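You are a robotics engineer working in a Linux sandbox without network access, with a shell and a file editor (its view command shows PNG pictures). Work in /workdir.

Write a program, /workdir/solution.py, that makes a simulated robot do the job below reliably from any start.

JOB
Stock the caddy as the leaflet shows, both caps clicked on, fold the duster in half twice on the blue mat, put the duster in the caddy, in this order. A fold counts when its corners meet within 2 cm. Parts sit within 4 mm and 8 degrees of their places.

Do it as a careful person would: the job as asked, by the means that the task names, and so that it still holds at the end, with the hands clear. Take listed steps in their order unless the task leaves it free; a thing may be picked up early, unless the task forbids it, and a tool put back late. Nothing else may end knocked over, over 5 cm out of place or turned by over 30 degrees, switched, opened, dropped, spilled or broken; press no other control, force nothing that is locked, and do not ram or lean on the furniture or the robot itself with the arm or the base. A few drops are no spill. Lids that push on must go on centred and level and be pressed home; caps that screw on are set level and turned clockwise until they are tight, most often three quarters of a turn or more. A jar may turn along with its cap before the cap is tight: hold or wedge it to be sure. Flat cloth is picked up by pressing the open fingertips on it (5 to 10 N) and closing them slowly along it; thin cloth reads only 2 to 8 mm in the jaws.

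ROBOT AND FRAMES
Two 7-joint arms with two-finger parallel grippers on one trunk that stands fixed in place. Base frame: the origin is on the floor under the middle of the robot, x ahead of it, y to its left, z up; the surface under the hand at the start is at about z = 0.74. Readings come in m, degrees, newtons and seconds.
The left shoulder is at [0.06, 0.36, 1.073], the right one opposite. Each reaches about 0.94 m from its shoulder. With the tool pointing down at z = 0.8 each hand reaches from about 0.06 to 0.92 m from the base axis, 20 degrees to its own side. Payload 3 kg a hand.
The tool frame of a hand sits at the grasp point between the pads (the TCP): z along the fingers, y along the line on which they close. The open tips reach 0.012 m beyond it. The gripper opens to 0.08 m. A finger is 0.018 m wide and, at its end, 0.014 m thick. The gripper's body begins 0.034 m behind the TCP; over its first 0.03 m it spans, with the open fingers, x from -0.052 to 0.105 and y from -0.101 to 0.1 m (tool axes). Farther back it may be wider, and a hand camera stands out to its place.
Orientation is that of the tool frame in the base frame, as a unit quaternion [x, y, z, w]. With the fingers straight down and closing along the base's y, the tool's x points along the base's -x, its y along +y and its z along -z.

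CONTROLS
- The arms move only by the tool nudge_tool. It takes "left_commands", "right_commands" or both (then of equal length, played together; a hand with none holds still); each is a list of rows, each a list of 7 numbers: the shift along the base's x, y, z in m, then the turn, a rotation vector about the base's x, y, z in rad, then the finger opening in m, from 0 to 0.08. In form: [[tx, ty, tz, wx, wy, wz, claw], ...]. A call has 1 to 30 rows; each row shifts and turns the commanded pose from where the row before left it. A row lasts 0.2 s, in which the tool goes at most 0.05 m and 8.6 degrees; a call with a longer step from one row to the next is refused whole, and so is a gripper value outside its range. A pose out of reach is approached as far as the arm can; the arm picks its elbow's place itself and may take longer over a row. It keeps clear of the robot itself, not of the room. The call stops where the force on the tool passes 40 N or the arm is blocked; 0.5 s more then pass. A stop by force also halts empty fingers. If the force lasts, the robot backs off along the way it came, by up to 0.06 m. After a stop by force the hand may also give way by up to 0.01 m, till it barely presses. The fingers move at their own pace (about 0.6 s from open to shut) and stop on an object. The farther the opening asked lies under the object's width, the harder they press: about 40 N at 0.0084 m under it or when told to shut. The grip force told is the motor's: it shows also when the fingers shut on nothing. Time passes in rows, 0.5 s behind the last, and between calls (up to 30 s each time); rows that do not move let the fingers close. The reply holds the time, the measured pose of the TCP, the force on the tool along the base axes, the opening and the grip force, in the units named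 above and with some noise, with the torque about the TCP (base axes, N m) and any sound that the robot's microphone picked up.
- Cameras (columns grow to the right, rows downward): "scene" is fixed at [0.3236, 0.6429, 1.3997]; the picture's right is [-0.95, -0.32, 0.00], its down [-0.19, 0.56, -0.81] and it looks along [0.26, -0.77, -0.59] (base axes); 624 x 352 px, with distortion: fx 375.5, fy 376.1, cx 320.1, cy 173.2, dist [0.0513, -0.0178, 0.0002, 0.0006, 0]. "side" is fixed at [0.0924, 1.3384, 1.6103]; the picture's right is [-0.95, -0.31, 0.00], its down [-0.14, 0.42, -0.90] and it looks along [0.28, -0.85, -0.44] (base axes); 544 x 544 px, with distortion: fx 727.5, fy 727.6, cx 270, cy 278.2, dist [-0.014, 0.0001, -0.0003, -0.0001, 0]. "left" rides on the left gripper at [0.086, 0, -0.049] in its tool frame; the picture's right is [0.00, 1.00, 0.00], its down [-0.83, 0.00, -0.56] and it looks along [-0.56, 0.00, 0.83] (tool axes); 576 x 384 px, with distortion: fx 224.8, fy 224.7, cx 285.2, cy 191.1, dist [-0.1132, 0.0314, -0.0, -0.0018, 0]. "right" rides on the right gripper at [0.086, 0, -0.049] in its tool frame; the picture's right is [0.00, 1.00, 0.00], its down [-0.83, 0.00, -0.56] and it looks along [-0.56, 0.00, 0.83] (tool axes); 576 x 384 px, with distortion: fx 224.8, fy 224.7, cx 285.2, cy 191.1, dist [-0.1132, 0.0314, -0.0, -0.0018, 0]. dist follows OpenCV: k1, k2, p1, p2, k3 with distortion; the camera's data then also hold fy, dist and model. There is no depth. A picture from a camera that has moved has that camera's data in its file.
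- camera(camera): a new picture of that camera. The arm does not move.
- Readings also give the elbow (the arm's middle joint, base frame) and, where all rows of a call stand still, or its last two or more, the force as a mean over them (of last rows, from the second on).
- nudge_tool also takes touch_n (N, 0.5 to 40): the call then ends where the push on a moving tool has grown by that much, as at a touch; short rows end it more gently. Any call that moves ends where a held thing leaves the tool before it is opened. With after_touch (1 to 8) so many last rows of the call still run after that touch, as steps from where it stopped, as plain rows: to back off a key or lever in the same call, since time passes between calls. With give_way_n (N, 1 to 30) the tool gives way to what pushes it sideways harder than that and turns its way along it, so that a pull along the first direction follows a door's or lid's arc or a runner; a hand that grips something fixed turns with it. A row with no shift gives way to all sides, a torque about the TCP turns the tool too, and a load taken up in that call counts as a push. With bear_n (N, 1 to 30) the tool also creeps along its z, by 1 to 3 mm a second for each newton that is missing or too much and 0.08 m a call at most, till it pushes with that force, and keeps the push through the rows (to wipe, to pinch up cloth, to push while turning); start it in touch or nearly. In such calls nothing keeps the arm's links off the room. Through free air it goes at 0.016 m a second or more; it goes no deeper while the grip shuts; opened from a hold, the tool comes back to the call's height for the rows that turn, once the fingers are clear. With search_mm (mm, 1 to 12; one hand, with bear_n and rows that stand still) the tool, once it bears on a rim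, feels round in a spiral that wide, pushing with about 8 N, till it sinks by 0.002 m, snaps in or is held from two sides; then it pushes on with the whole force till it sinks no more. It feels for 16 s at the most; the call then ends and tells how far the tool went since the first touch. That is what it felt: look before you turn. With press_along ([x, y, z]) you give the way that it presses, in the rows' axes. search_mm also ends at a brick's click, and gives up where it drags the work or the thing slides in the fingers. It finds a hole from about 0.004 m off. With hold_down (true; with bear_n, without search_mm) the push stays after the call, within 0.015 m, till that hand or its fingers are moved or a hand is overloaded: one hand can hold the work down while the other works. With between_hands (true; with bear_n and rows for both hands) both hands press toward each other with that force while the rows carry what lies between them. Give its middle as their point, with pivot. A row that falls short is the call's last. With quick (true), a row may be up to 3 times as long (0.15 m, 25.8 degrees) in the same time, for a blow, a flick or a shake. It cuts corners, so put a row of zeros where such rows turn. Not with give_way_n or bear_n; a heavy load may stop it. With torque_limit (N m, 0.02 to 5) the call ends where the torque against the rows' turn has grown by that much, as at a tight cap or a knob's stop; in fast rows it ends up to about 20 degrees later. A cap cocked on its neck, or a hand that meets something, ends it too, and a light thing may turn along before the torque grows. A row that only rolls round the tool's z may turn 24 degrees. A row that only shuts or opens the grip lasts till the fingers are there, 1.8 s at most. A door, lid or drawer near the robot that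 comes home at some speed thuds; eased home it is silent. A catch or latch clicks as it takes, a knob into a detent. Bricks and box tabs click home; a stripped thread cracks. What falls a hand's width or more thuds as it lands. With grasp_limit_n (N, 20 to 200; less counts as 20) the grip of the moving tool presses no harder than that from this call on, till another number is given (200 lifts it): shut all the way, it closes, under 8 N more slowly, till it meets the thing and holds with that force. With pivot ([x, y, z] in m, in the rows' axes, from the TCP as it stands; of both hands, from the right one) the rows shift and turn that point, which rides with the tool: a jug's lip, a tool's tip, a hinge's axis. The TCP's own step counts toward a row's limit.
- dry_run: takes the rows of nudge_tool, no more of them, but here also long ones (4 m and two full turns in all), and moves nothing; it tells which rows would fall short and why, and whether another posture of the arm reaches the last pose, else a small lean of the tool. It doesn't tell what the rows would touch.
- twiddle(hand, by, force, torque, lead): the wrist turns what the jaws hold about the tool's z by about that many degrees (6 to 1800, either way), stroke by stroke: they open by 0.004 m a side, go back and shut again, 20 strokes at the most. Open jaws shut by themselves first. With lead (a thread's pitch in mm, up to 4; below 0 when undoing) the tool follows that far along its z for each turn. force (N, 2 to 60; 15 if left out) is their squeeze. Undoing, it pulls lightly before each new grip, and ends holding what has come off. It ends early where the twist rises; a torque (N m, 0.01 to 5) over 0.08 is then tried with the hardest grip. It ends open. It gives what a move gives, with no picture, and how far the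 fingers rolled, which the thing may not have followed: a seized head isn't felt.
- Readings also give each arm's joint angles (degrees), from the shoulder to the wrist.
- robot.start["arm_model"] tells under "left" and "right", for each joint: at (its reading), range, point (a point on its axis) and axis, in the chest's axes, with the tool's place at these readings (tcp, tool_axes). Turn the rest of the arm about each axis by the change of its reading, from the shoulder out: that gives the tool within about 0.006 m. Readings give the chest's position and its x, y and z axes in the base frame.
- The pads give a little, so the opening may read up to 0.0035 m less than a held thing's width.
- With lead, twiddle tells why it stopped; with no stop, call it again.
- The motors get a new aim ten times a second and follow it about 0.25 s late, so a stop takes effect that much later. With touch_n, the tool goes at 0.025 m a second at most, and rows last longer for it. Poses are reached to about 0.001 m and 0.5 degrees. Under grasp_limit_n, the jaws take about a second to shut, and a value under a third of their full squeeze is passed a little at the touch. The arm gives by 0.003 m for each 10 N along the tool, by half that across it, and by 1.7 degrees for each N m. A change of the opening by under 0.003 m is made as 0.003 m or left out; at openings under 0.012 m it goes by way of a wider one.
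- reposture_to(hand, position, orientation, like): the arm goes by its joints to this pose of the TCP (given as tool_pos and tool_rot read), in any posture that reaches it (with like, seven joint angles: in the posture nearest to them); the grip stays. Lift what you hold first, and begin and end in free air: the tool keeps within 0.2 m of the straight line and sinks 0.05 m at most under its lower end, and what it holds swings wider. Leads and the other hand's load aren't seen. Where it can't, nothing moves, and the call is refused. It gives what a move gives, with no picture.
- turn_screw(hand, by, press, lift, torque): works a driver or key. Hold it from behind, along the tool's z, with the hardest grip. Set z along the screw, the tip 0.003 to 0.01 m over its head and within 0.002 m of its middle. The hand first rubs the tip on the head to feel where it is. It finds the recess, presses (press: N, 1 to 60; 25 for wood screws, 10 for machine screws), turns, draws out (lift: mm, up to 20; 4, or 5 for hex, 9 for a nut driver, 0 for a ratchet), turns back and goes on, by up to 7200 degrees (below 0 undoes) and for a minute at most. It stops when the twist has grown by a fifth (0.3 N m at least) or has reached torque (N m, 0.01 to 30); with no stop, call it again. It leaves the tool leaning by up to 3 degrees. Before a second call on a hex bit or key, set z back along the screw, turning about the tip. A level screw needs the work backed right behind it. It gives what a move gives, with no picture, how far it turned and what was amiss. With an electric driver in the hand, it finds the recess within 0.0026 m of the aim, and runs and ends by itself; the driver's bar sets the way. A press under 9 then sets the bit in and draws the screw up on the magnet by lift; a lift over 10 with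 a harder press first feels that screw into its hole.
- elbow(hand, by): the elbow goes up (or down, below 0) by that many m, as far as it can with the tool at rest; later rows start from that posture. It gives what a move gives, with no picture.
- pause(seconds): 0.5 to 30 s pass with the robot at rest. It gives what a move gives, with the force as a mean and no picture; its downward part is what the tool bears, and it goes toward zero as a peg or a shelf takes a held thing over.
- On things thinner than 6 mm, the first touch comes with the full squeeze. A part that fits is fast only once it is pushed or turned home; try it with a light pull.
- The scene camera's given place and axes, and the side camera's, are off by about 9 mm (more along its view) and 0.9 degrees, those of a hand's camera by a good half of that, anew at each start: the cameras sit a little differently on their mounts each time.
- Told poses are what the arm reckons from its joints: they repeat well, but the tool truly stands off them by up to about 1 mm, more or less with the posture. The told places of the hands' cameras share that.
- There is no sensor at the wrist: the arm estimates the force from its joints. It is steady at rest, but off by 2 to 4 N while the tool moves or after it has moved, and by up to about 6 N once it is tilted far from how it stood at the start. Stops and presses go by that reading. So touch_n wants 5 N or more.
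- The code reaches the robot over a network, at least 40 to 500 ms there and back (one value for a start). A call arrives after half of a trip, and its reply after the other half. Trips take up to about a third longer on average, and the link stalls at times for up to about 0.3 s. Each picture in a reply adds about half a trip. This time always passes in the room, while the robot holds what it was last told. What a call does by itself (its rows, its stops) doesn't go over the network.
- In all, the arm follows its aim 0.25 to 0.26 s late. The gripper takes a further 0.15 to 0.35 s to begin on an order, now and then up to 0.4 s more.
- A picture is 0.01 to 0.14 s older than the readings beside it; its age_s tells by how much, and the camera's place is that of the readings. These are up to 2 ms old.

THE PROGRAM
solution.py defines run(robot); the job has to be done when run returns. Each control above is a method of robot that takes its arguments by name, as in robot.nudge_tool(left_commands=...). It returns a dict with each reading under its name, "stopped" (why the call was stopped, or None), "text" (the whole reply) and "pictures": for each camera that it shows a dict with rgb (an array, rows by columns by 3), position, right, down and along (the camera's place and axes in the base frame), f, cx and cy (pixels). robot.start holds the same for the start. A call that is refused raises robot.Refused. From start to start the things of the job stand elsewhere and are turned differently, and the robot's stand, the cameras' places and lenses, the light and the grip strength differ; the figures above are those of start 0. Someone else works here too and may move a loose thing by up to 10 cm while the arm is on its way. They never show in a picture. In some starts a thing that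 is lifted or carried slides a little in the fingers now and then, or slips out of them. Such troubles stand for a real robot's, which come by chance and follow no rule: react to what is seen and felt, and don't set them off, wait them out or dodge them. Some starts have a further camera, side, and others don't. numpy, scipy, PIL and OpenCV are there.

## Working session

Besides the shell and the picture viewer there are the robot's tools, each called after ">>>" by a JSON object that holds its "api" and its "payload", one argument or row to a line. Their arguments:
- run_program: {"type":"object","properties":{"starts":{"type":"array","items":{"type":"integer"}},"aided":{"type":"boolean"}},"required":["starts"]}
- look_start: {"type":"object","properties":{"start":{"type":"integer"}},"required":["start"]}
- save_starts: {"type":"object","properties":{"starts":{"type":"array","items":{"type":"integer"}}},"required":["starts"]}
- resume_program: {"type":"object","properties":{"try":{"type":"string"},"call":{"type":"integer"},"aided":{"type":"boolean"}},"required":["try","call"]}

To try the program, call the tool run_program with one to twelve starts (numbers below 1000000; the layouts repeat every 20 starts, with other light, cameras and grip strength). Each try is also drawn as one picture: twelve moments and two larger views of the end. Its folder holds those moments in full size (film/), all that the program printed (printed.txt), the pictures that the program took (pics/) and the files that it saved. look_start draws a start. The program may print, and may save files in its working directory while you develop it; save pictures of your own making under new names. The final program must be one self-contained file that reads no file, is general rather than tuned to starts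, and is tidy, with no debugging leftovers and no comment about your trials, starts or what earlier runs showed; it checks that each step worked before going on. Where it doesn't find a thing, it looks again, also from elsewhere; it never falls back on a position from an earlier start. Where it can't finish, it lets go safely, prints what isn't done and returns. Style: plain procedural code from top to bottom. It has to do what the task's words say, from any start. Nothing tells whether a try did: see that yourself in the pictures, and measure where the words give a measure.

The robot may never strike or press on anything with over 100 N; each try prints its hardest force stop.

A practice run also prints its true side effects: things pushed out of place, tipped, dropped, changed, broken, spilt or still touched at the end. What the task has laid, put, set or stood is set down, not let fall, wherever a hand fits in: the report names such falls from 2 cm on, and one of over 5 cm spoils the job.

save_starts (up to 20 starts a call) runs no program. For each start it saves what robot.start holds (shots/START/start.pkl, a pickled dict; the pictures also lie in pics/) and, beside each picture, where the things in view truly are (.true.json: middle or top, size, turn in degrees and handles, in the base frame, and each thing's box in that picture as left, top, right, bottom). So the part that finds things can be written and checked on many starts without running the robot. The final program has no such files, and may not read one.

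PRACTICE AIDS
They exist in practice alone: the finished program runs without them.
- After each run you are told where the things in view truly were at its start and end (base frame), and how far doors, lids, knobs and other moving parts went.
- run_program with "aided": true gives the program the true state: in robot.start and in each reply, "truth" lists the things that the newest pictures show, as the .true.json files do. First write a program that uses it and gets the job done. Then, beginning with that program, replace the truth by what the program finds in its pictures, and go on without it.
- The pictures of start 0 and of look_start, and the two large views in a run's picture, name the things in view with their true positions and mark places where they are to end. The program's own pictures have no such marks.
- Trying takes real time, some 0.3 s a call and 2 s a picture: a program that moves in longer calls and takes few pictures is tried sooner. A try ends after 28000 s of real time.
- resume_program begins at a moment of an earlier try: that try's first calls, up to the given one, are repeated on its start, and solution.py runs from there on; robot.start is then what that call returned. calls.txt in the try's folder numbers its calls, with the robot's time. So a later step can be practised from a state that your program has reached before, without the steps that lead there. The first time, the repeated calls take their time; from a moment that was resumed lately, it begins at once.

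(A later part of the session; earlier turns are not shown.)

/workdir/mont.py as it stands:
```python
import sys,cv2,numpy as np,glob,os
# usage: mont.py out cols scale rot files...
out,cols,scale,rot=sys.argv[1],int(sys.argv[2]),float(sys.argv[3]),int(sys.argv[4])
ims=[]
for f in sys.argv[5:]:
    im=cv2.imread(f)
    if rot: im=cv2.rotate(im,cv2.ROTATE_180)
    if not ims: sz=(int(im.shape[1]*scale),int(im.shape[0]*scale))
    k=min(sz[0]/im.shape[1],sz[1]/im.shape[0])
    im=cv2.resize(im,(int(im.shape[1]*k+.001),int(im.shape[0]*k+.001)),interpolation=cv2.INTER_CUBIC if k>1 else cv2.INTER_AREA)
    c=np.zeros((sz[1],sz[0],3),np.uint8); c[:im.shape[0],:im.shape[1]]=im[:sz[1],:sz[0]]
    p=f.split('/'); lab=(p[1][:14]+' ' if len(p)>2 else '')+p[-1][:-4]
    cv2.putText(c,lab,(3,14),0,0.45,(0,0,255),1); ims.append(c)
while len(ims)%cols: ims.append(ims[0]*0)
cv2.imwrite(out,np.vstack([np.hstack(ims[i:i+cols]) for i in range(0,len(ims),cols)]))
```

>>> {"api": "run_program", "payload": {
  "starts": [31,58,65,42,30,27],
  "aided": true
}}

```text
start 31: the program ran to its end; ended at 510 s after 198 calls; force stops 1, the hardest at 40 N; side effects: none; picture: runs/020_start31/film.png
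truly, at the start (base frame, m): screen spray middle [0.737, -0.382, 0.788], turned 149.0 degrees; swab tube middle [0.5, -0.222, 0.775], turned 146.0 degrees; dusting brush middle [0.561, -0.242, 0.777], turned -60.0 degrees; key cleaner middle [0.438, -0.23, 0.78], turned -52.0 degrees; spray cap middle [0.357, -0.205, 0.753], turned 171.0 degrees; tube cap middle [0.45, -0.145, 0.748], turned 136.0 degrees; duster middle [0.385, -0.012, 0.762], its own corners [[0.339, -0.019, 0.741], [0.392, -0.098, 0.741], [0.33, -0.057, 0.783], [0.477, 0.069, 0.743]], 19% lying open; blue mat top [0.547, -0.157, 0.74], turned -90.0 degrees; caddy top [0.342, -0.386, 0.744], turned -90.0 degrees; caddy middle [0.374, -0.386, 0.752], turned -90.0 degrees; postal box lid flap middle [0.402, 0.3, 0.741], turned to 0.0 degrees (shut 90.0, open 0.0); caddy leaflet middle [0.746, -0.123, 0.873], turned -90.0 degrees; keyboard middle [0.09, -0.708, 1.044], turned -180.0 degrees
truly, at the end (base frame, m): screen spray middle [0.466, -0.319, 0.792], turned 149.0 degrees; swab tube middle [0.465, -0.371, 0.779], turned 163.0 degrees; dusting brush middle [0.466, -0.417, 0.781], turned -179.0 degrees; key cleaner middle [0.467, -0.458, 0.784], turned -69.0 degrees; spray cap middle [0.466, -0.319, 0.831], turned 170.0 degrees; tube cap middle [0.465, -0.371, 0.815], turned 98.0 degrees; duster middle [0.35, -0.027, 0.743], its own corners [[0.471, -0.166, 0.741], [0.253, -0.148, 0.749], [0.27, 0.112, 0.762], [0.448, 0.063, 0.741]], 86% lying open; blue mat top [0.547, -0.157, 0.74], turned -90.0 degrees; caddy top [0.342, -0.386, 0.744], turned -90.0 degrees; postal box lid middle [0.402, 0.397, 0.741], turned to 0.0 degrees (shut 90.0, open 0.0); postal box lid flap middle [0.402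, 0.3, 0.741], turned to 0.0 degrees (shut 90.0, open 0.0); caddy middle [0.374, -0.386, 0.752], turned -90.0 degrees; postal box right lid wing middle [0.29, 0.394, 0.741], turned to 0.0 degrees (shut 90.0, open 0.0); box leaflet middle [0.726, 0.565, 0.873], turned -90.0 degrees
truly, parts that move: postal box lid flap turns from 90 (shut) to 0 (open) degrees: 0 at the start, 0 to 0 on the way, 0 at the end; postal box lid turns from 90 (shut) to 0 (open) degrees: 0 at the start, 0 to 0 on the way, 0 at the end; postal box left lid wing turns from 90 (shut) to 0 (open) degrees: 0 at the start, 0 to 0 on the way, 0 at the end; postal box right lid wing turns from 90 (shut) to 0 (open) degrees: 0 at the start, 0 to 0 on the way, 0 at the end; postal box back wall turns from 90 (shut) to 0 (open) degrees: -0 at the start, -0 to -0 on the way, -0 at the end; postal box left back ear turns from 90 (shut) to 0 (open) degrees: 0 at the start, 0 to 0 on the way, 0 at the end; postal box left side turns from 90 (shut) to 0 (open) degrees: 0 at the start, 0 to 0 on the way, 0 at the end; postal box right back ear turns from 90 (shut) to 0 (open) degrees: 0 at the start, 0 to 0 on the way, 0 at the end

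start 58: the program ran to its end; ended at 499 s after 200 calls; force stops 0; side effects: none; picture: runs/020_start58/film.png
truly, at the start (base frame, m): screen spray middle [0.743, -0.264, 0.788], turned -170.0 degrees; swab tube middle [0.763, -0.448, 0.775], turned -108.0 degrees; dusting brush middle [0.591, -0.168, 0.777], turned -122.0 degrees; key cleaner middle [0.696, -0.283, 0.78], turned -97.0 degrees; spray cap middle [0.721, -0.21, 0.753], turned 160.0 degrees; tube cap middle [0.647, -0.293, 0.748], turned 89.0 degrees; duster middle [0.587, -0.079, 0.761], its own corners [[0.547, -0.099, 0.741], [0.617, -0.145, 0.741], [0.564, -0.131, 0.805], [0.614, 0.044, 0.742]], 21% lying open; blue mat top [0.697, -0.207, 0.74], turned -90.0 degrees; caddy top [0.506, -0.36, 0.744], turned 178.0 degrees; caddy middle [0.505, -0.392, 0.752], turned 178.0 degrees; postal box lid flap middle [0.552, 0.25, 0.741], turned to 0.0 degrees (shut 90.0, open 0.0); caddy leaflet middle [0.89, -0.178, 0.873], turned -90.0 degrees
truly, at the end (base frame, m): screen spray middle [0.568, -0.487, 0.792], turned -169.0 degrees; swab tube middle [0.517, -0.485, 0.779], turned -108.0 degrees; dusting brush middle [0.47, -0.483, 0.781], turned -84.0 degrees; key cleaner middle [0.43, -0.482, 0.784], turned -100.0 degrees; spray cap middle [0.568, -0.487, 0.831], turned 164.0 degrees; tube cap middle [0.517, -0.485, 0.815], turned 45.0 degrees; duster middle [0.756, -0.046, 0.753], its own corners [[0.768, -0.172, 0.741], [0.74, 0.026, 0.751], [0.807, 0.061, 0.775], [0.759, -0.17, 0.761]], 26% lying open; blue mat top [0.697, -0.207, 0.74], turned -90.0 degrees; caddy top [0.506, -0.36, 0.744], turned 178.0 degrees; caddy leaflet middle [0.89, -0.178, 0.873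], turned -91.0 degrees; postal box right lid wing middle [0.44, 0.344, 0.741], turned to 0.0 degrees (shut 90.0, open 0.0); postal box lid middle [0.552, 0.347, 0.741], turned to 0.0 degrees (shut 90.0, open 0.0); postal box back wall middle [0.552, 0.449, 0.741], turned to -0.0 degrees (shut 90.0, open 0.0); postal box lid flap middle [0.552, 0.25, 0.741], turned to 0.0 degrees (shut 90.0, open 0.0); caddy middle [0.505, -0.392, 0.752], turned 178.0 degrees; postal box middle [0.552, 0.557, 0.741], turned -180.0 degrees
truly, parts that move: postal box lid flap turns from 90 (shut) to 0 (open) degrees: 0 at the start, 0 to 0 on the way, 0 at the end; postal box right lid wing turns from 90 (shut) to 0 (open) degrees: 0 at the start, 0 to 0 on the way, 0 at the end; postal box right back ear turns from 90 (shut) to 0 (open) degrees: 0 at the start, 0 to 0 on the way, 0 at the end; postal box lid turns from 90 (shut) to 0 (open) degrees: 0 at the start, 0 to 0 on the way, 0 at the end; postal box back wall turns from 90 (shut) to 0 (open) degrees: -0 at the start, -0 to -0 on the way, -0 at the end; postal box right side turns from 90 (shut) to 0 (open) degrees: 0 at the start, 0 to 0 on the way, 0 at the end; tool box lid turns from 0 (shut) to 105 (open) degrees: -0 at the start, -0 to -0 on the way, -0 at the end; postal box left lid wing turns from 90 (shut) to 0 (open) degrees: 0 at the start, 0 to 0 on the way, 0 at the end

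start 65: the program ran to its end; ended at 571 s after 221 calls; force stops 0; side effects: none; picture: runs/020_start65/film.png
truly, at the start (base frame, m): screen spray middle [0.819, -0.482, 0.788], turned -98.0 degrees; swab tube middle [0.695, -0.198, 0.775], turned 139.0 degrees; dusting brush middle [0.663, -0.335, 0.777], turned 90.0 degrees; key cleaner middle [0.749, -0.282, 0.78], turned -85.0 degrees; spray cap middle [0.652, -0.29, 0.753], turned -135.0 degrees; tube cap middle [0.475, -0.269, 0.748], turned -12.0 degrees; duster middle [0.547, -0.052, 0.767], its own corners [[0.5, -0.048, 0.742], [0.496, -0.127, 0.741], [0.484, -0.119, 0.741], [0.578, 0.054, 0.741]], 18% lying open; blue mat top [0.747, -0.207, 0.74], turned -90.0 degrees; caddy top [0.561, -0.468, 0.744], turned -89.0 degrees; caddy leaflet middle [0.876, -0.169, 0.873], turned -90.0 degrees; keyboard middle [0.29, -0.758, 1.044], turned -180.0 degrees; postal box lid flap middle [0.602, 0.25, 0.741], turned to 0.0 degrees (shut 90.0, open 0.0); caddy middle [0.593, -0.468, 0.752], turned -89.0 degrees
truly, at the end (base frame, m): screen spray middle [0.685, -0.4, 0.792], turned -101.0 degrees; swab tube middle [0.686, -0.452, 0.779], turned 140.0 degrees; dusting brush middle [0.686, -0.499, 0.781], turned -29.0 degrees; key cleaner middle [0.686, -0.538, 0.784], turned -2.0 degrees; spray cap middle [0.685, -0.4, 0.831], turned -139.0 degrees; tube cap middle [0.686, -0.452, 0.815], turned -2.0 degrees; duster middle [0.563, -0.069, 0.742], its own corners [[0.703, 0.064, 0.741], [0.69, -0.206, 0.742], [0.436, -0.198, 0.744], [0.434, 0.062, 0.747]], 94% lying open; blue mat top [0.747, -0.207, 0.74], turned -90.0 degrees; caddy top [0.561, -0.468, 0.744], turned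 -89.0 degrees; postal box right lid wing middle [0.49, 0.344, 0.741], turned to 0.0 degrees (shut 90.0, open 0.0); postal box right back ear middle [0.48, 0.45, 0.741], turned to 0.0 degrees (shut 90.0, open 0.0); caddy middle [0.593, -0.468, 0.752], turned -89.0 degrees; postal box lid middle [0.602, 0.347, 0.741], turned to 0.0 degrees (shut 90.0, open 0.0); postal box back wall middle [0.602, 0.449, 0.741], turned to -0.0 degrees (shut 90.0, open 0.0); postal box right side middle [0.48, 0.557, 0.741], turned to 0.0 degrees (shut 90.0, open 0.0); postal box lid flap middle [0.602, 0.25, 0.741], turned to 0.0 degrees (shut 90.0, open 0.0)
truly, parts that move: postal box lid flap turns from 90 (shut) to 0 (open) degrees: 0 at the start, 0 to 0 on the way, 0 at the end; postal box right lid wing turns from 90 (shut) to 0 (open) degrees: 0 at the start, 0 to 0 on the way, 0 at the end; postal box right back ear turns from 90 (shut) to 0 (open) degrees: 0 at the start, 0 to 0 on the way, 0 at the end; postal box lid turns from 90 (shut) to 0 (open) degrees: 0 at the start, 0 to 0 on the way, 0 at the end; postal box back wall turns from 90 (shut) to 0 (open) degrees: -0 at the start, -0 to -0 on the way, -0 at the end; postal box right side turns from 90 (shut) to 0 (open) degrees: 0 at the start, 0 to 0 on the way, 0 at the end; postal box left lid wing turns from 90 (shut) to 0 (open) degrees: 0 at the start, 0 to 0 on the way, 0 at the end; postal box left back ear turns from 90 (shut) to 0 (open) degrees: 0 at the start, 0 to 0 on the way, 0 at the end

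start 42: the program ran to its end; ended at 164 s after 53 calls; force stops 0; side effects: ck spray is still touched; picture: runs/020_start42/film.png
truly, at the start (base frame, m): screen spray middle [0.645, -0.112, 0.788], turned -2.0 degrees; swab tube middle [0.859, -0.442, 0.775], turned -165.0 degrees; dusting brush middle [0.79, -0.149, 0.777], turned -145.0 degrees; key cleaner middle [0.836, -0.268, 0.78], turned -106.0 degrees; spray cap middle [0.564, -0.124, 0.753], turned -67.0 degrees; tube cap middle [0.682, -0.165, 0.748], turned -146.0 degrees; duster middle [0.65, 0.013, 0.765], its own corners [[0.609, 0.004, 0.741], [0.631, -0.064, 0.741], [0.585, -0.053, 0.741], [0.716, 0.047, 0.741]], 18% lying open; blue mat top [0.847, -0.158, 0.74], turned -90.0 degrees; caddy top [0.631, -0.347, 0.744], turned -130.0 degrees; postal box lid flap middle [0.702, 0.3, 0.741], turned to 0.0 degrees (shut 90.0, open 0.0); postal box right lid wing middle [0.59, 0.394, 0.741], turned to 0.0 degrees (shut 90.0, open 0.0); postal box lid middle [0.702, 0.397, 0.741], turned to 0.0 degrees (shut 90.0, open 0.0); keyboard middle [0.39, -0.708, 1.044], turned 180.0 degrees; postal box left lid wing middle [0.814, 0.394, 0.741], turned to 0.0 degrees (shut 90.0, open 0.0); caddy middle [0.655, -0.368, 0.752], turned -130.0 degrees
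truly, at the end (base frame, m): screen spray middle [0.766, -0.373, 0.848], turned -4.0 degrees; swab tube middle [0.859, -0.442, 0.775], turned -165.0 degrees; dusting brush middle [0.79, -0.149, 0.777], turned -145.0 degrees; key cleaner middle [0.836, -0.268, 0.78], turned -106.0 degrees; spray cap middle [0.564, -0.124, 0.753], turned -67.0 degrees; tube cap middle [0.682, -0.165, 0.748], turned -146.0 degrees; duster middle [0.65, 0.013, 0.765], its own corners [[0.609, 0.004, 0.741], [0.631, -0.064, 0.741], [0.585, -0.053, 0.741], [0.716, 0.047, 0.741]], 18% lying open; blue mat top [0.847, -0.158, 0.74], turned -90.0 degrees; caddy top [0.63, -0.347, 0.744], turned -130.0 degrees; caddy middle [0.655, -0.368, 0.752], turned -130.0 degrees; caddy leaflet middle [1.004, -0.067, 0.873], turned -100.0 degrees; postal box right lid wing middle [0.59, 0.394, 0.741], turned to 0.0 degrees (shut 90.0, open 0.0); postal box right back ear middle [0.58, 0.5, 0.741], turned to 0.0 degrees (shut 90.0, open 0.0)
truly, parts that move: postal box lid flap turns from 90 (shut) to 0 (open) degrees: 0 at the start, 0 to 0 on the way, 0 at the end; postal box right lid wing turns from 90 (shut) to 0 (open) degrees: 0 at the start, 0 to 0 on the way, 0 at the end; postal box lid turns from 90 (shut) to 0 (open) degrees: 0 at the start, 0 to 0 on the way, 0 at the end; postal box left lid wing turns from 90 (shut) to 0 (open) degrees: 0 at the start, 0 to 0 on the way, 0 at the end; postal box right back ear turns from 90 (shut) to 0 (open) degrees: 0 at the start, 0 to 0 on the way, 0 at the end

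start 30: the program ran to its end; ended at 388 s after 175 calls; force stops 0; side effects: none; picture: runs/020_start30/film.png
truly, at the start (base frame, m): screen spray middle [0.81, -0.245, 0.788], turned 131.0 degrees; swab tube middle [0.861, -0.35, 0.775], turned -165.0 degrees; dusting brush middle [0.53, -0.099, 0.777], turned -66.0 degrees; key cleaner middle [0.77, -0.356, 0.78], turned -123.0 degrees; spray cap middle [0.778, -0.184, 0.753], turned -50.0 degrees; tube cap middle [0.596, -0.17, 0.748], turned 161.0 degrees; duster middle [0.604, -0.04, 0.76], its own corners [[0.568, -0.051, 0.741], [0.624, -0.114, 0.741], [0.566, -0.116, 0.792], [0.665, 0.081, 0.742]], 25% lying open; blue mat top [0.797, -0.157, 0.74], turned -90.0 degrees; caddy top [0.632, -0.313, 0.744], turned 173.0 degrees; caddy middle [0.629, -0.345, 0.752], turned 173.0 degrees; postal box lid flap middle [0.652, 0.3, 0.741], turned to 0.0 degrees (shut 90.0, open 0.0); keyboard middle [0.34, -0.708, 1.044], turned -180.0 degrees; postal box right lid wing middle [0.54, 0.394, 0.741], turned to 0.0 degrees (shut 90.0, open 0.0)
truly, at the end (base frame, m): screen spray middle [0.684, -0.444, 0.792], turned 122.0 degrees; swab tube middle [0.631, -0.438, 0.779], turned 149.0 degrees; dusting brush middle [0.587, -0.432, 0.781], turned -57.0 degrees; key cleaner middle [0.546, -0.427, 0.784], turned -116.0 degrees; spray cap middle [0.684, -0.444, 0.831], turned -48.0 degrees; tube cap middle [0.631, -0.438, 0.815], turned 30.0 degrees; duster middle [0.619, -0.016, 0.742], its own corners [[0.75, -0.15, 0.756], [0.747, 0.115, 0.757], [0.493, 0.124, 0.743], [0.488, -0.143, 0.743]], 97% lying open; blue mat top [0.797, -0.157, 0.74], turned -90.0 degrees; caddy top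 [0.632, -0.313, 0.744], turned 173.0 degrees; postal box right lid wing middle [0.54, 0.394, 0.741], turned to 0.0 degrees (shut 90.0, open 0.0); postal box right back ear middle [0.53, 0.5, 0.741], turned to 0.0 degrees (shut 90.0, open 0.0); postal box lid middle [0.652, 0.397, 0.741], turned to 0.0 degrees (shut 90.0, open 0.0); postal box right side middle [0.53, 0.607, 0.741], turned to 0.0 degrees (shut 90.0, open 0.0); postal box back wall middle [0.652, 0.499, 0.741], turned to -0.0 degrees (shut 90.0, open 0.0); postal box lid flap middle [0.652, 0.3, 0.741], turned to 0.0 degrees (shut 90.0, open 0.0); postal box middle [0.652, 0.607, 0.741], turned -180.0 degrees
truly, parts that move: postal box lid flap turns from 90 (shut) to 0 (open) degrees: 0 at the start, 0 to 0 on the way, 0 at the end; postal box right lid wing turns from 90 (shut) to 0 (open) degrees: 0 at the start, 0 to 0 on the way, 0 at the end; postal box right back ear turns from 90 (shut) to 0 (open) degrees: 0 at the start, 0 to 0 on the way, 0 at the end; tool box lid turns from 0 (shut) to 105 (open) degrees: -0 at the start, -0 to -0 on the way, -0 at the end; postal box lid turns from 90 (shut) to 0 (open) degrees: 0 at the start, 0 to 0 on the way, 0 at the end; postal box right side turns from 90 (shut) to 0 (open) degrees: 0 at the start, 0 to 0 on the way, 0 at the end; postal box back wall turns from 90 (shut) to 0 (open) degrees: -0 at the start, -0 to -0 on the way, -0 at the end; postal box left lid wing turns from 90 (shut) to 0 (open) degrees: 0 at the start, 0 to 0 on the way, 0 at the end

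start 27: the program ran to its end; ended at 132 s after 67 calls; force stops 0; side effects: ck cap is still touched; picture: runs/020_start27/film.png
truly, at the start (base frame, m): screen spray middle [0.763, -0.359, 0.788], turned -55.0 degrees; swab tube middle [0.66, -0.232, 0.775], turned 79.0 degrees; dusting brush middle [0.809, -0.509, 0.777], turned 51.0 degrees; key cleaner middle [0.811, -0.426, 0.78], turned -109.0 degrees; spray cap middle [0.602, -0.262, 0.753], turned -36.0 degrees; tube cap middle [0.724, -0.271, 0.748], turned -45.0 degrees; duster middle [0.55, -0.064, 0.759], its own corners [[0.517, -0.094, 0.741], [0.597, -0.125, 0.741], [0.531, -0.134, 0.785], [0.576, 0.036, 0.741]], 18% lying open; blue mat top [0.747, -0.258, 0.74], turned -90.0 degrees; caddy top [0.542, -0.486, 0.744], turned -90.0 degrees; caddy middle [0.574, -0.486, 0.752], turned -90.0 degrees; postal box lid flap middle [0.602, 0.2, 0.741], turned to 0.0 degrees (shut 90.0, open 0.0); keyboard middle [0.29, -0.808, 1.044], turned -180.0 degrees; postal box lid middle [0.602, 0.297, 0.741], turned to 0.0 degrees (shut 90.0, open 0.0); postal box right lid wing middle [0.49, 0.294, 0.741], turned to 0.0 degrees (shut 90.0, open 0.0)
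truly, at the end (base frame, m): screen spray middle [0.667, -0.419, 0.792], turned -54.0 degrees; swab tube middle [0.66, -0.232, 0.775], turned 79.0 degrees; dusting brush middle [0.809, -0.509, 0.777], turned 51.0 degrees; key cleaner middle [0.811, -0.426, 0.78], turned -109.0 degrees; spray cap middle [0.667, -0.418, 0.862], turned -43.0 degrees; tube cap middle [0.724, -0.271, 0.748], turned -45.0 degrees; duster middle [0.55, -0.064, 0.759], its own corners [[0.517, -0.094, 0.741], [0.597, -0.125, 0.741], [0.531, -0.134, 0.785], [0.576, 0.036, 0.741]], 18% lying open; blue mat top [0.747, -0.258, 0.74], turned -90.0 degrees; caddy top [0.542, -0.485, 0.744], turned -90.0 degrees; caddy middle [0.574, -0.485, 0.752], turned -90.0 degrees; caddy leaflet middle [0.964, -0.284, 0.873], turned -92.0 degrees; postal box right lid wing middle [0.49, 0.294, 0.741], turned to 0.0 degrees (shut 90.0, open 0.0); postal box right back ear middle [0.48, 0.4, 0.741], turned to 0.0 degrees (shut 90.0, open 0.0); postal box lid middle [0.602, 0.297, 0.741], turned to 0.0 degrees (shut 90.0, open 0.0); postal box right side middle [0.48, 0.507, 0.741], turned to 0.0 degrees (shut 90.0, open 0.0); postal box back wall middle [0.602, 0.399, 0.741], turned to -0.0 degrees (shut 90.0, open 0.0)
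truly, parts that move: postal box lid flap turns from 90 (shut) to 0 (open) degrees: 0 at the start, 0 to 0 on the way, 0 at the end; postal box lid turns from 90 (shut) to 0 (open) degrees: 0 at the start, 0 to 0 on the way, 0 at the end; postal box right lid wing turns from 90 (shut) to 0 (open) degrees: 0 at the start, 0 to 0 on the way, 0 at the end; postal box right back ear turns from 90 (shut) to 0 (open) degrees: 0 at the start, 0 to 0 on the way, 0 at the end; postal box right side turns from 90 (shut) to 0 (open) degrees: 0 at the start, 0 to 0 on the way, 0 at the end; postal box back wall turns from 90 (shut) to 0 (open) degrees: -0 at the start, -0 to -0 on the way, -0 at the end
```

```bash
cd /workdir; for s in 31 58 65 30; do echo == $s; sed -n '/^STOCKED/,$p' runs/020_start$s/printed.txt | grep -E 'SEE|STOP|FAIL|pinched|stretched' | sed 's/np.float64//g' | cut -c1-150; done; for s in 42 27; do echo == $s; tail -22 runs/020_start$s/printed.txt | grep -v '^ *$'| cut -c1-150; done
cat > sm.py <<'EOF'
import sys,glob,cv2,numpy as np
rows=[]; k=int(sys.argv[1]); n=int(sys.argv[2])
for d in sys.argv[3:]:
    ims=[cv2.resize(cv2.imread(f),(k,k),interpolation=cv2.INTER_AREA) for f in sorted(glob.glob(d+'/see*.png'))]
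    if not ims: continue
    for i,im in enumerate(ims): cv2.putText(im,(d.split('start')[-1]+' ' if i==0 else '')+str(i+1),(2,12),0,.45,(255,255,255))
    while len(ims)%n: ims.append(ims[0]*0)
    rows+=[np.hstack(ims[i:i+n]) for i in range(0,len(ims),n)]
cv2.imwrite('v/a.png',np.vstack(rows))
EOF
python sm.py 240 7 runs/020*
```

```text
== 31
SEE 1 198.1 area 0.0138 [0.191 0.107] 0.19 0.803 (339 -19 1) (392 -98 1) (330 -57 43) (477 69 3)
STOP 219.4 stopped in row 10 (right hand): the held thing left the tool; the commanded pose is now the measured one
  pinched 221.5 [0.0031, 0.0]
SEE 2 234.9 area 0.0145 [0.189 0.109] 0.2 0.79 (344 -15 1) (390 -111 1) (337 -60 37) (495 41 1)
  pinched 261.7 [0.0024, 0.0029]
  stretched 0.241 [0.0022, 0.0029] [(-0.3), (2.4)]
SEE 3 292.4 area 0.0262 [0.142 0.266] 0.35 0.779 (371 -92 8) (291 -136 18) (307 -9 1) (304 126 1)
STOP 313.0 stopped in row 5 (right hand): the force on the tool passed its limit at 40 N (the readings are from after the stop); the commanded pose is
  pinched 314.6 [0.0, 0.0]
SEE 4 328.4 area 0.0253 [0.139 0.264] 0.35 0.779 (372 -87 1) (292 -136 18) (307 -9 1) (293 129 1)
  pinched 357.0 [0.002, 0.0024]
  stretched 0.214 [0.0018, 0.0024] [(-2.1), (3.1)]
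SEE 5 386.6 area 0.0685 [0.271 0.273] 0.91 0.765 (225 -129 16) (482 -164 2) (500 109 1) (261 113 24)
  pinched 420.9 [0.0018, 0.0]
SEE 6 433.8 area 0.0675 [0.271 0.274] 0.9 0.764 (228 -129 16) (494 -149 1) (507 114 6) (274 123 23)
  pinched 457.7 [0.002, 0.0024]
  stretched 0.233 [0.002, 0.0024] [(-4.4), (4.3)]
SEE 7 485.2 area 0.0641 [0.274 0.248] 0.86 0.764 (471 -166 1) (253 -148 9) (270 112 22) (448 63 1)
STOP 500.5 stopped in row 8 (left hand): the arm was blocked; the commanded pose is now the measured one
  pinched 502.2 [0.0, 0.0]
FAILED the duster does not lie flat
== 58
SEE 1 175.9 area 0.0161 [0.207 0.105] 0.22 0.806 (547 -100 1) (617 -145 1) (568 -134 63) (614 44 2)
  pinched 198.7 [0.0, 0.0023]
SEE 2 211.7 area 0.0181 [0.234 0.111] 0.25 0.8 (539 -105 1) (591 -169 1) (573 -166 58) (613 40 2)
  pinched 233.6 [0.0, 0.0034]
SEE 3 246.6 area 0.0214 [0.251 0.123] 0.29 0.793 (541 -106 1) (563 -181 1) (607 -184 7) (601 36 1)
STOP 273.7 stopped in row 3 (left hand): the held thing left the tool; the commanded pose is now the measured one
  pinched 273.7 [0.0, 0.0042]
SEE 4 288.5 area 0.0223 [0.27  0.123] 0.3 0.787 (538 -112 1) (541 -213 1) (605 -185 5) (608 29 1)
  pinched 315.0 [0.0023, 0.003]
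  stretched 0.24 [0.0023, 0.0027] [(1.1), (2.0)]
SEE 5 341.6 area 0.0315 [0.214 0.273] 0.43 0.776 (538 -87 1) (425 -184 17) (611 -60 1) (392 76 2)
  pinched 369.2 [0.0023, 0.0114]
  stretched 0.237 [0.0023, 0.011] [(-0.4), (3.9)]
SEE 6 400.8 area 0.0561 [0.266 0.236] 0.75 0.773 (585 -202 1) (406 -170 33) (428 71 12) (637 39 3)
  pinched 426.9 [0.0027, 0.0023]
  stretched 0.198 [0.0027, 0.0023] [(-0.5), (4.8)]
SEE 7 469.4 area 0.0188 [0.094 0.245] 0.25 0.784 (768 -172 1) (739 26 11) (782 5 30) (759 -171 21)
STOP 491.1 stopped in row 1 (left hand): the arm was blocked (forearm on the other arm); the commanded pose is now the measured one
  pinched 491.1 [0.0, 0.0]
STOP 493.6 stopped in row 2 (left hand): the arm was blocked (arm near the other arm); the commanded pose is now the measured one
FAILED the duster does not lie flat
== 65
SEE 1 235.7 area 0.0131 [0.19  0.098] 0.18 0.809 (500 -48 2) (496 -127 1) (484 -119 1) (578 54 1)
  pinched 259.0 [0.0]
SEE 2 267.1 area 0.0134 [0.191 0.099] 0.19 0.803 (500 -47 2) (494 -124 1) (483 -123 1) (570 55 3)
  pinched 295.7 [0.0, 0.0024]
SEE 3 309.5 area 0.0145 [0.198 0.1  ] 0.2 0.797 (500 -46 3) (491 -129 1) (479 -128 1) (556 60 3)
  pinched 333.6 [0.0, 0.0024]
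SEE 4 347.4 area 0.0152 [0.196 0.104] 0.21 0.801 (500 -45 3) (488 -131 1) (476 -130 3) (539 58 3)
  pinched 369.8 [0.002, 0.0025]
  stretched 0.211 [0.002, 0.0025] [(0.7), (2.7)]
SEE 5 399.1 area 0.0557 [0.254 0.263] 0.74 0.777 (636 40 1) (687 -195 1) (429 -181 1) (476 60 5)
  pinched 422.5 [0.0022, 0.0]
SEE 6 434.3 area 0.0581 [0.271 0.252] 0.79 0.769 (637 51 1) (673 -207 1) (426 -201 4) (451 47 13)
  pinched 458.4 [0.0023, 0.0024]
  stretched 0.168 [0.0022, 0.0025] [(1.2), (-0.4)]
SEE 7 519.2 area 0.0558 [0.277 0.25 ] 0.75 0.766 (696 -202 2) (434 -159 1) (440 17 14) (690 35 10)
STOP 544.0 stopped in row 11 (right hand): the held thing left the tool; the commanded pose is now the measured one
  pinched 546.3 [0.0017, 0.0025]
  stretched 0.236 [0.001, 0.0025] [(-2.1), (2.7)]
FAILED the duster does not lie flat
== 30
SEE 1 174.1 area 0.0183 [0.143 0.183] 0.25 0.799 (568 -51 1) (624 -114 1) (566 -116 52) (665 81 2)
  pinched 194.8 [0.0, 0.0031]
SEE 2 209.3 area 0.0191 [0.141 0.197] 0.25 0.798 (533 -84 1) (617 -135 1) (592 -128 56) (658 63 2)
STOP 229.0 stopped in row 12 (right hand): the held thing left the tool; the commanded pose is now the measured one
  pinched 230.5 [0.0, 0.0024]
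SEE 3 244.3 area 0.0204 [0.153 0.191] 0.28 0.794 (533 -84 1) (617 -135 1) (653 -114 18) (663 71 2)
  pinched 263.4 [0.002, 0.0024]
  stretched 0.134 [0.002, 0.0024] [(-5.1), (3.3)]
SEE 4 290.8 area 0.0481 [0.228 0.27 ] 0.63 0.778 (740 62 1) (724 -79 1) (592 -106 3) (478 81 14)
  pinched 311.4 [0.0024, 0.0017]
  stretched 0.23 [0.0024, 0.0017] [(-5.2), (4.2)]
SEE 5 338.6 area 0.0738 [0.277 0.274] 0.98 0.758 (490 -140 15) (751 -131 18) (758 132 3) (492 130 17)
NOTE 350.6 {'left hand out of reach, approached as far as the arm can': 'row 16 (row 16: the arm is stretched; short by 0.023 m and 5.0 degrees)'}
  pinched 361.1 [0.0024, 0.0024]
  stretched 0.228 [0.0024, 0.0024] [(-5.2), (3.0)]
SEE 6 387.9 area 0.0729 [0.279 0.272] 0.97 0.76 (750 -150 16) (747 115 17) (493 124 3) (488 -143 3)
== 42
  held 0.25 0.53 [-36.   -0.6 -16.5] [23.9 -0.   7. ]
caddy sought [  0.72549321  -0.43582335 -43.61220473] 0.2967032967032967
  moved? spray cap [ 0.5726 -0.1269  0.74  ] 0.44
  over 74.0 [  0.7314  -0.4252 -31.8604]
  touch 0.0245  [ 1.6  2.7 24.5]
NOTE 103.6 {'the right tool went since the first touch': [0.0029, 0.0038, -0.0024]}
  searched 0.0227  [ 3.8  5.  22.7]
  held 0.41 0.41 [ 0.4 -0.6  0.3] [-0.4  0.  -0.2]
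caddy sought [  0.71950223  -0.4469691  -41.86570718] 0.35714285714285715
  moved? swab tube [ 0.8677 -0.4547  0.74  ] 0.93
  over 74.0 [  0.7314  -0.4252 -31.8604]
  touch 0.0241  [ 0.4  1.7 24.1]
NOTE 132.1 {'the right tool went since the first touch': [0.0026, 0.0046, -0.0018]}
  searched 0.0224  [ 2.8  6.2 22.4]
  held 0.38 0.55 [-2.  -0.3  2.3] [0.9 0.  0.5]
caddy sought [  0.72021354  -0.45118302 -39.19065086] 0.2536231884057971
  over 74.0 [  0.7314  -0.4252 -31.8604]
  touch 0.0211  [ 0.1  1.8 21.1]
NOTE 160.9 {'the right tool went since the first touch': [0.0039, 0.0027, -0.0017]}
  searched 0.0193  [ 4.3  5.3 19.3]
FAILED the screen spray does not go into its place
== 27
  searched 0.0009  [ 0.4 -2.   0.9]
  pressed 0.0001 
  held 0.85 0.85 [ 0.3  0.  -0.1] [-1.1 -0.   0.6]
  over 69.0 [ 0.6661 -0.4857 -0.0184]
  touch 0.0107  [ 0.4  0.  10.7]
STOP 98.2 stopped in row 4 (right hand): it sank and bears again, or is held from two sides; the commanded pose is now the measured one
NOTE 98.2 {'the right tool went since the first touch': [-0.0013, -0.0015, -0.0091]}
  searched 0.0011  [-0.5 -1.4  1.1]
  pressed 0.0001 
  held 0.81 0.81 [-0.   0.  -0.1] [ 0.1 -0.  -0. ]
  over 69.0 [ 0.6661 -0.4857 -0.0184]
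  touch 0.0107  [ 0.4  0.5 10.7]
STOP 113.8 stopped in row 4 (right hand): it sank and bears again, or is held from two sides; the commanded pose is now the measured one
NOTE 113.8 {'the right tool went since the first touch': [-0.0002, -0.0014, -0.0087]}
  searched 0.0013  [ 0.9 -1.9  1.3]
  pressed 0.0003 
  held 0.86 0.86 [-0.1  0.  -0.2] [ 0.3 -0.  -0.2]
  over 69.0 [ 0.6661 -0.4857 -0.0184]
  touch 0.0015  [ 0.5 -0.6  1.5]
  pressed 0.0001 
FAILED the spray cap does not go into its place
```

View /workdir/v/a.png

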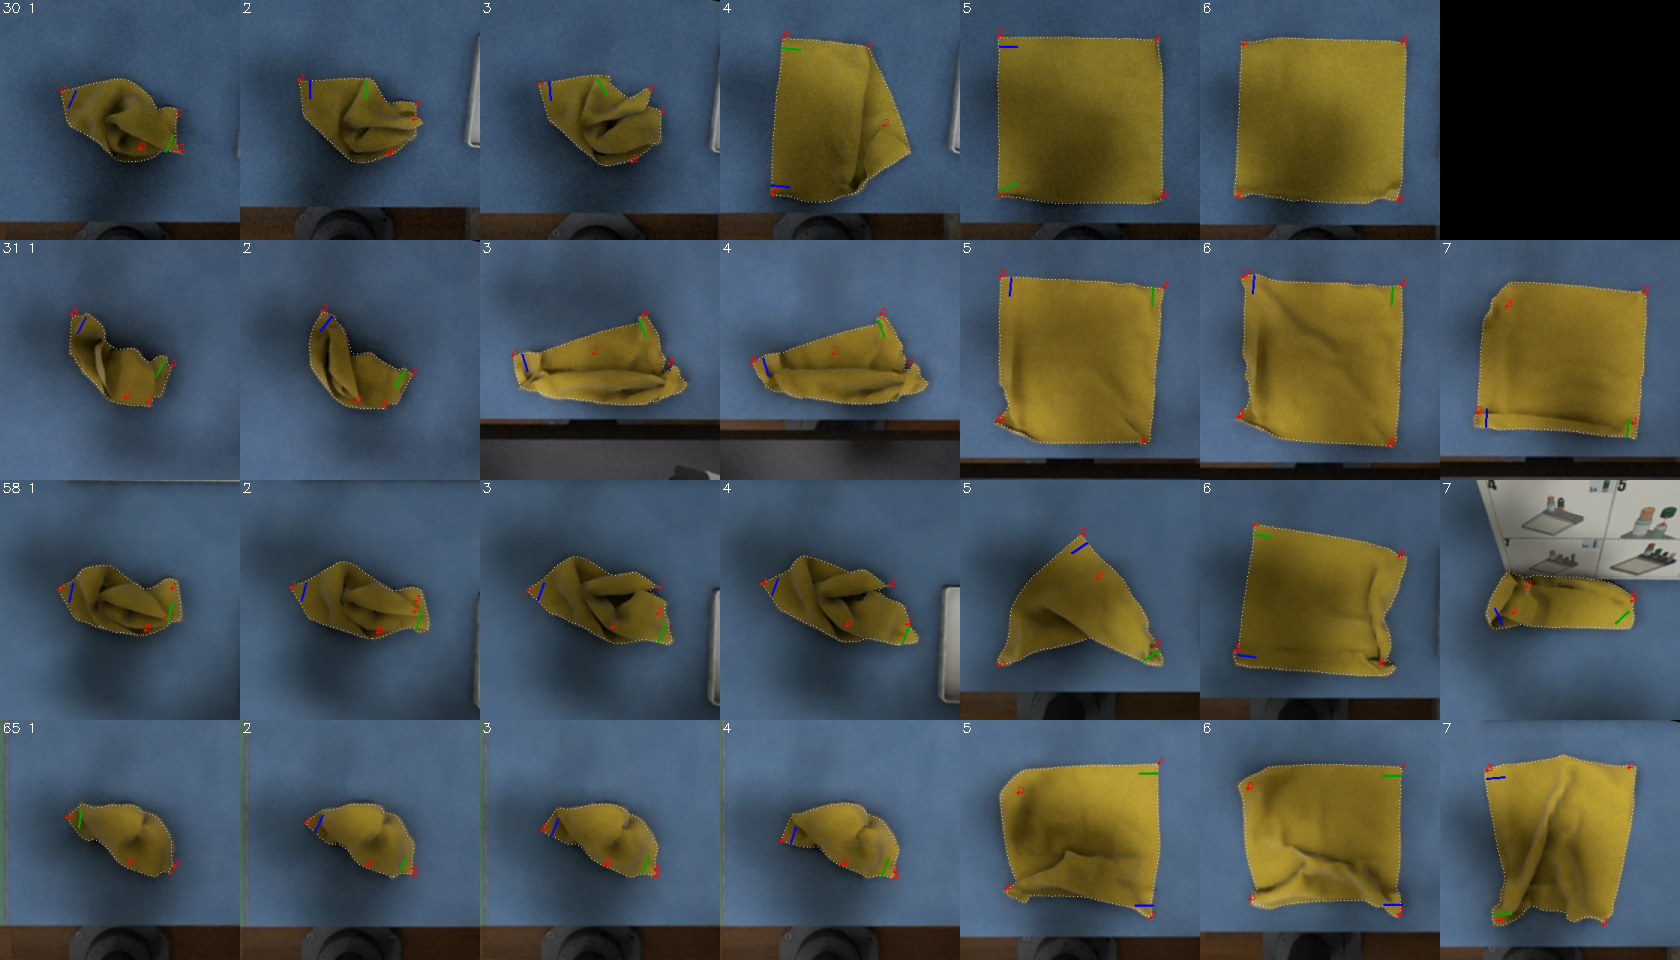

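```bash
cd /workdir; head -16 runs/020_start42/printed.txt | cut -c1-170; echo; head -32 runs/020_start27/printed.txt | tail -25 | cut -c1-170; grep -h calib runs/0{12,20}*/printed.txt; ls runs/020_start42/pics/*.png | head -14 | xargs -n1 basename | tr '\n' ' '; python mont.py v/a.png 3 0.9 1 $(ls runs/020_start42/pics/*_right.png | sed -n '3,8p')
```

```text
calib [  0.7314  -0.4252 -31.8604   5.4245   6.3154  -4.0996  -1.157    1.2693
  -0.9512] 0.22446043165467625
screen spray [ 0.6359 -0.1254  0.74  ] 0.35
spray cap [ 0.555  -0.1341  0.74  ] 0.35
swab tube [ 0.8513 -0.4505  0.74  ] 0.35
tube cap [ 0.6718 -0.1786  0.74  ] 0.35
dusting brush [ 0.7872 -0.1637  0.74  ] 0.47
key cleaner [ 0.8225 -0.2834  0.74  ] 0.39
  moved? screen spray [ 0.6488 -0.1229  0.74  ] 0.76
  moved? spray cap [ 0.5657 -0.1321  0.74  ] 0.88
  moved? tube cap [ 0.6867 -0.1769  0.74  ] 0.82
hover screen spray [82.  0.] [ 0.6488 -0.1227  0.74  ] 0.77
hover screen spray [82.  0.] [ 0.6486 -0.1229  0.74  ] 0.81
  grip [ 0.6482 -0.1218  0.8048] 0.0317
  held 0.38 0.38 [-4.2 -0.6 -1.4] [ 3.7 -0.   0.1]
caddy sought [  0.72756871  -0.43609632 -41.8177834 ] 0.4166666666666667

key cleaner [ 0.812  -0.4257  0.74  ] 0.88
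hover screen spray [75.  0.] [ 0.7628 -0.3602  0.74  ] 0.82
  grip [ 0.7623 -0.3596  0.8048] 0.0308
  held 0.92 0.92 [-0.3  0.3 -0.6] [ 0.3 -0.   0. ]
  over 69.0 [ 0.666  -0.4858 -0.0372]
  touch 0.0006  [ 0.3 -0.1  0.6]
  seated screen spray [ 0.9 -0.5  0. ] 0.88
hover spray cap [78. 20.] [ 0.6022 -0.2623  0.74  ] 0.94
  grip [ 0.6015 -0.2618  0.7572] 0.0244
  held 0.6 0.6 [ 1.9 -0.  -1. ] [-7.1 -0.   3.2]
  over 69.0 [ 0.6661 -0.4857 -0.0184]
  touch 0.0105  [-0.6  0.3 10.5]
STOP 80.0 stopped in row 4 (right hand): it sank and bears again, or is held from two sides; the commanded pose is now the measured one
NOTE 80.0 {'the right tool went since the first touch': [0.0, -0.0015, -0.0088]}
  searched 0.0009  [ 0.4 -2.   0.9]
  pressed 0.0001 
  held 0.85 0.85 [ 0.3  0.  -0.1] [-1.1 -0.   0.6]
  over 69.0 [ 0.6661 -0.4857 -0.0184]
  touch 0.0107  [ 0.4  0.  10.7]
STOP 98.2 stopped in row 4 (right hand): it sank and bears again, or is held from two sides; the commanded pose is now the measured one
NOTE 98.2 {'the right tool went since the first touch': [-0.0013, -0.0015, -0.0091]}
  searched 0.0011  [-0.5 -1.4  1.1]
  pressed 0.0001 
  held 0.81 0.81 [-0.   0.  -0.1] [ 0.1 -0.  -0. ]
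  over 69.0 [ 0.6661 -0.4857 -0.0184]
calib [ 0.7166 -0.4363 -0.0468 -1.6356 -5.7259  2.0281  0.1717 -0.3549  0.0073] 0.9897360703812317
calib [ 0.7151 -0.4369 -0.1146  4.7626 -3.1924 -4.5239  0.3395 -0.5793 -0.4019] 0.9855491329479769
calib [  0.7245  -0.4282 -40.3483  -2.293   -4.7217   0.3957   0.1372  -0.3201
calib [ 0.4656 -0.3859 -0.0418 -2.2542  5.985  -2.9448  0.2843 -0.0378 -0.0259] 0.9825072886297376
calib [ 0.4667 -0.3856  0.0496 -0.6668  1.6389 -5.8573  0.2704 -0.0238  0.2705] 0.9840348330914369
calib [  0.5021  -0.484  -92.3235  -0.8786  -2.438    5.139   -0.4615   0.3842
calib [ 0.685  -0.4664  0.6792 -2.4537  1.2389  1.4584  0.6464  0.0461 -0.2657] 0.9940029985007496
calib [  0.6611  -0.4336   6.0744   1.9983   2.8141 -12.0332  -0.1652   0.2773
calib [ 6.6620e-01 -4.8540e-01 -6.1000e-03 -2.1183e+00  6.2007e+00  9.7300e-01
calib [  0.6168  -0.4357 -97.167    2.3467   0.7201   8.7258   0.2787  -0.5084
calib [ 0.4657 -0.3857 -0.0768 -2.3548  5.9405 -3.1353  0.3147 -0.094  -0.0953] 0.9912536443148688
calib [  0.7314  -0.4252 -31.8604   5.4245   6.3154  -4.0996  -1.157    1.2693
calib [ 5.02000e-01 -4.83900e-01 -9.21428e+01 -9.50300e-01 -2.47210e+00
calib [ 0.685  -0.4659  0.731  -2.5823  1.8713  1.4882  0.5059 -0.0078 -0.2412] 0.9819277108433735
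000_left.png 000_right.png 000_scene.png 000_side.png 003_left.png 004_right.png 008_right.png 010_right.png 013_right.png 015_right.png 018_right.png 020_right.png 024_right.png 026_right.png 
```

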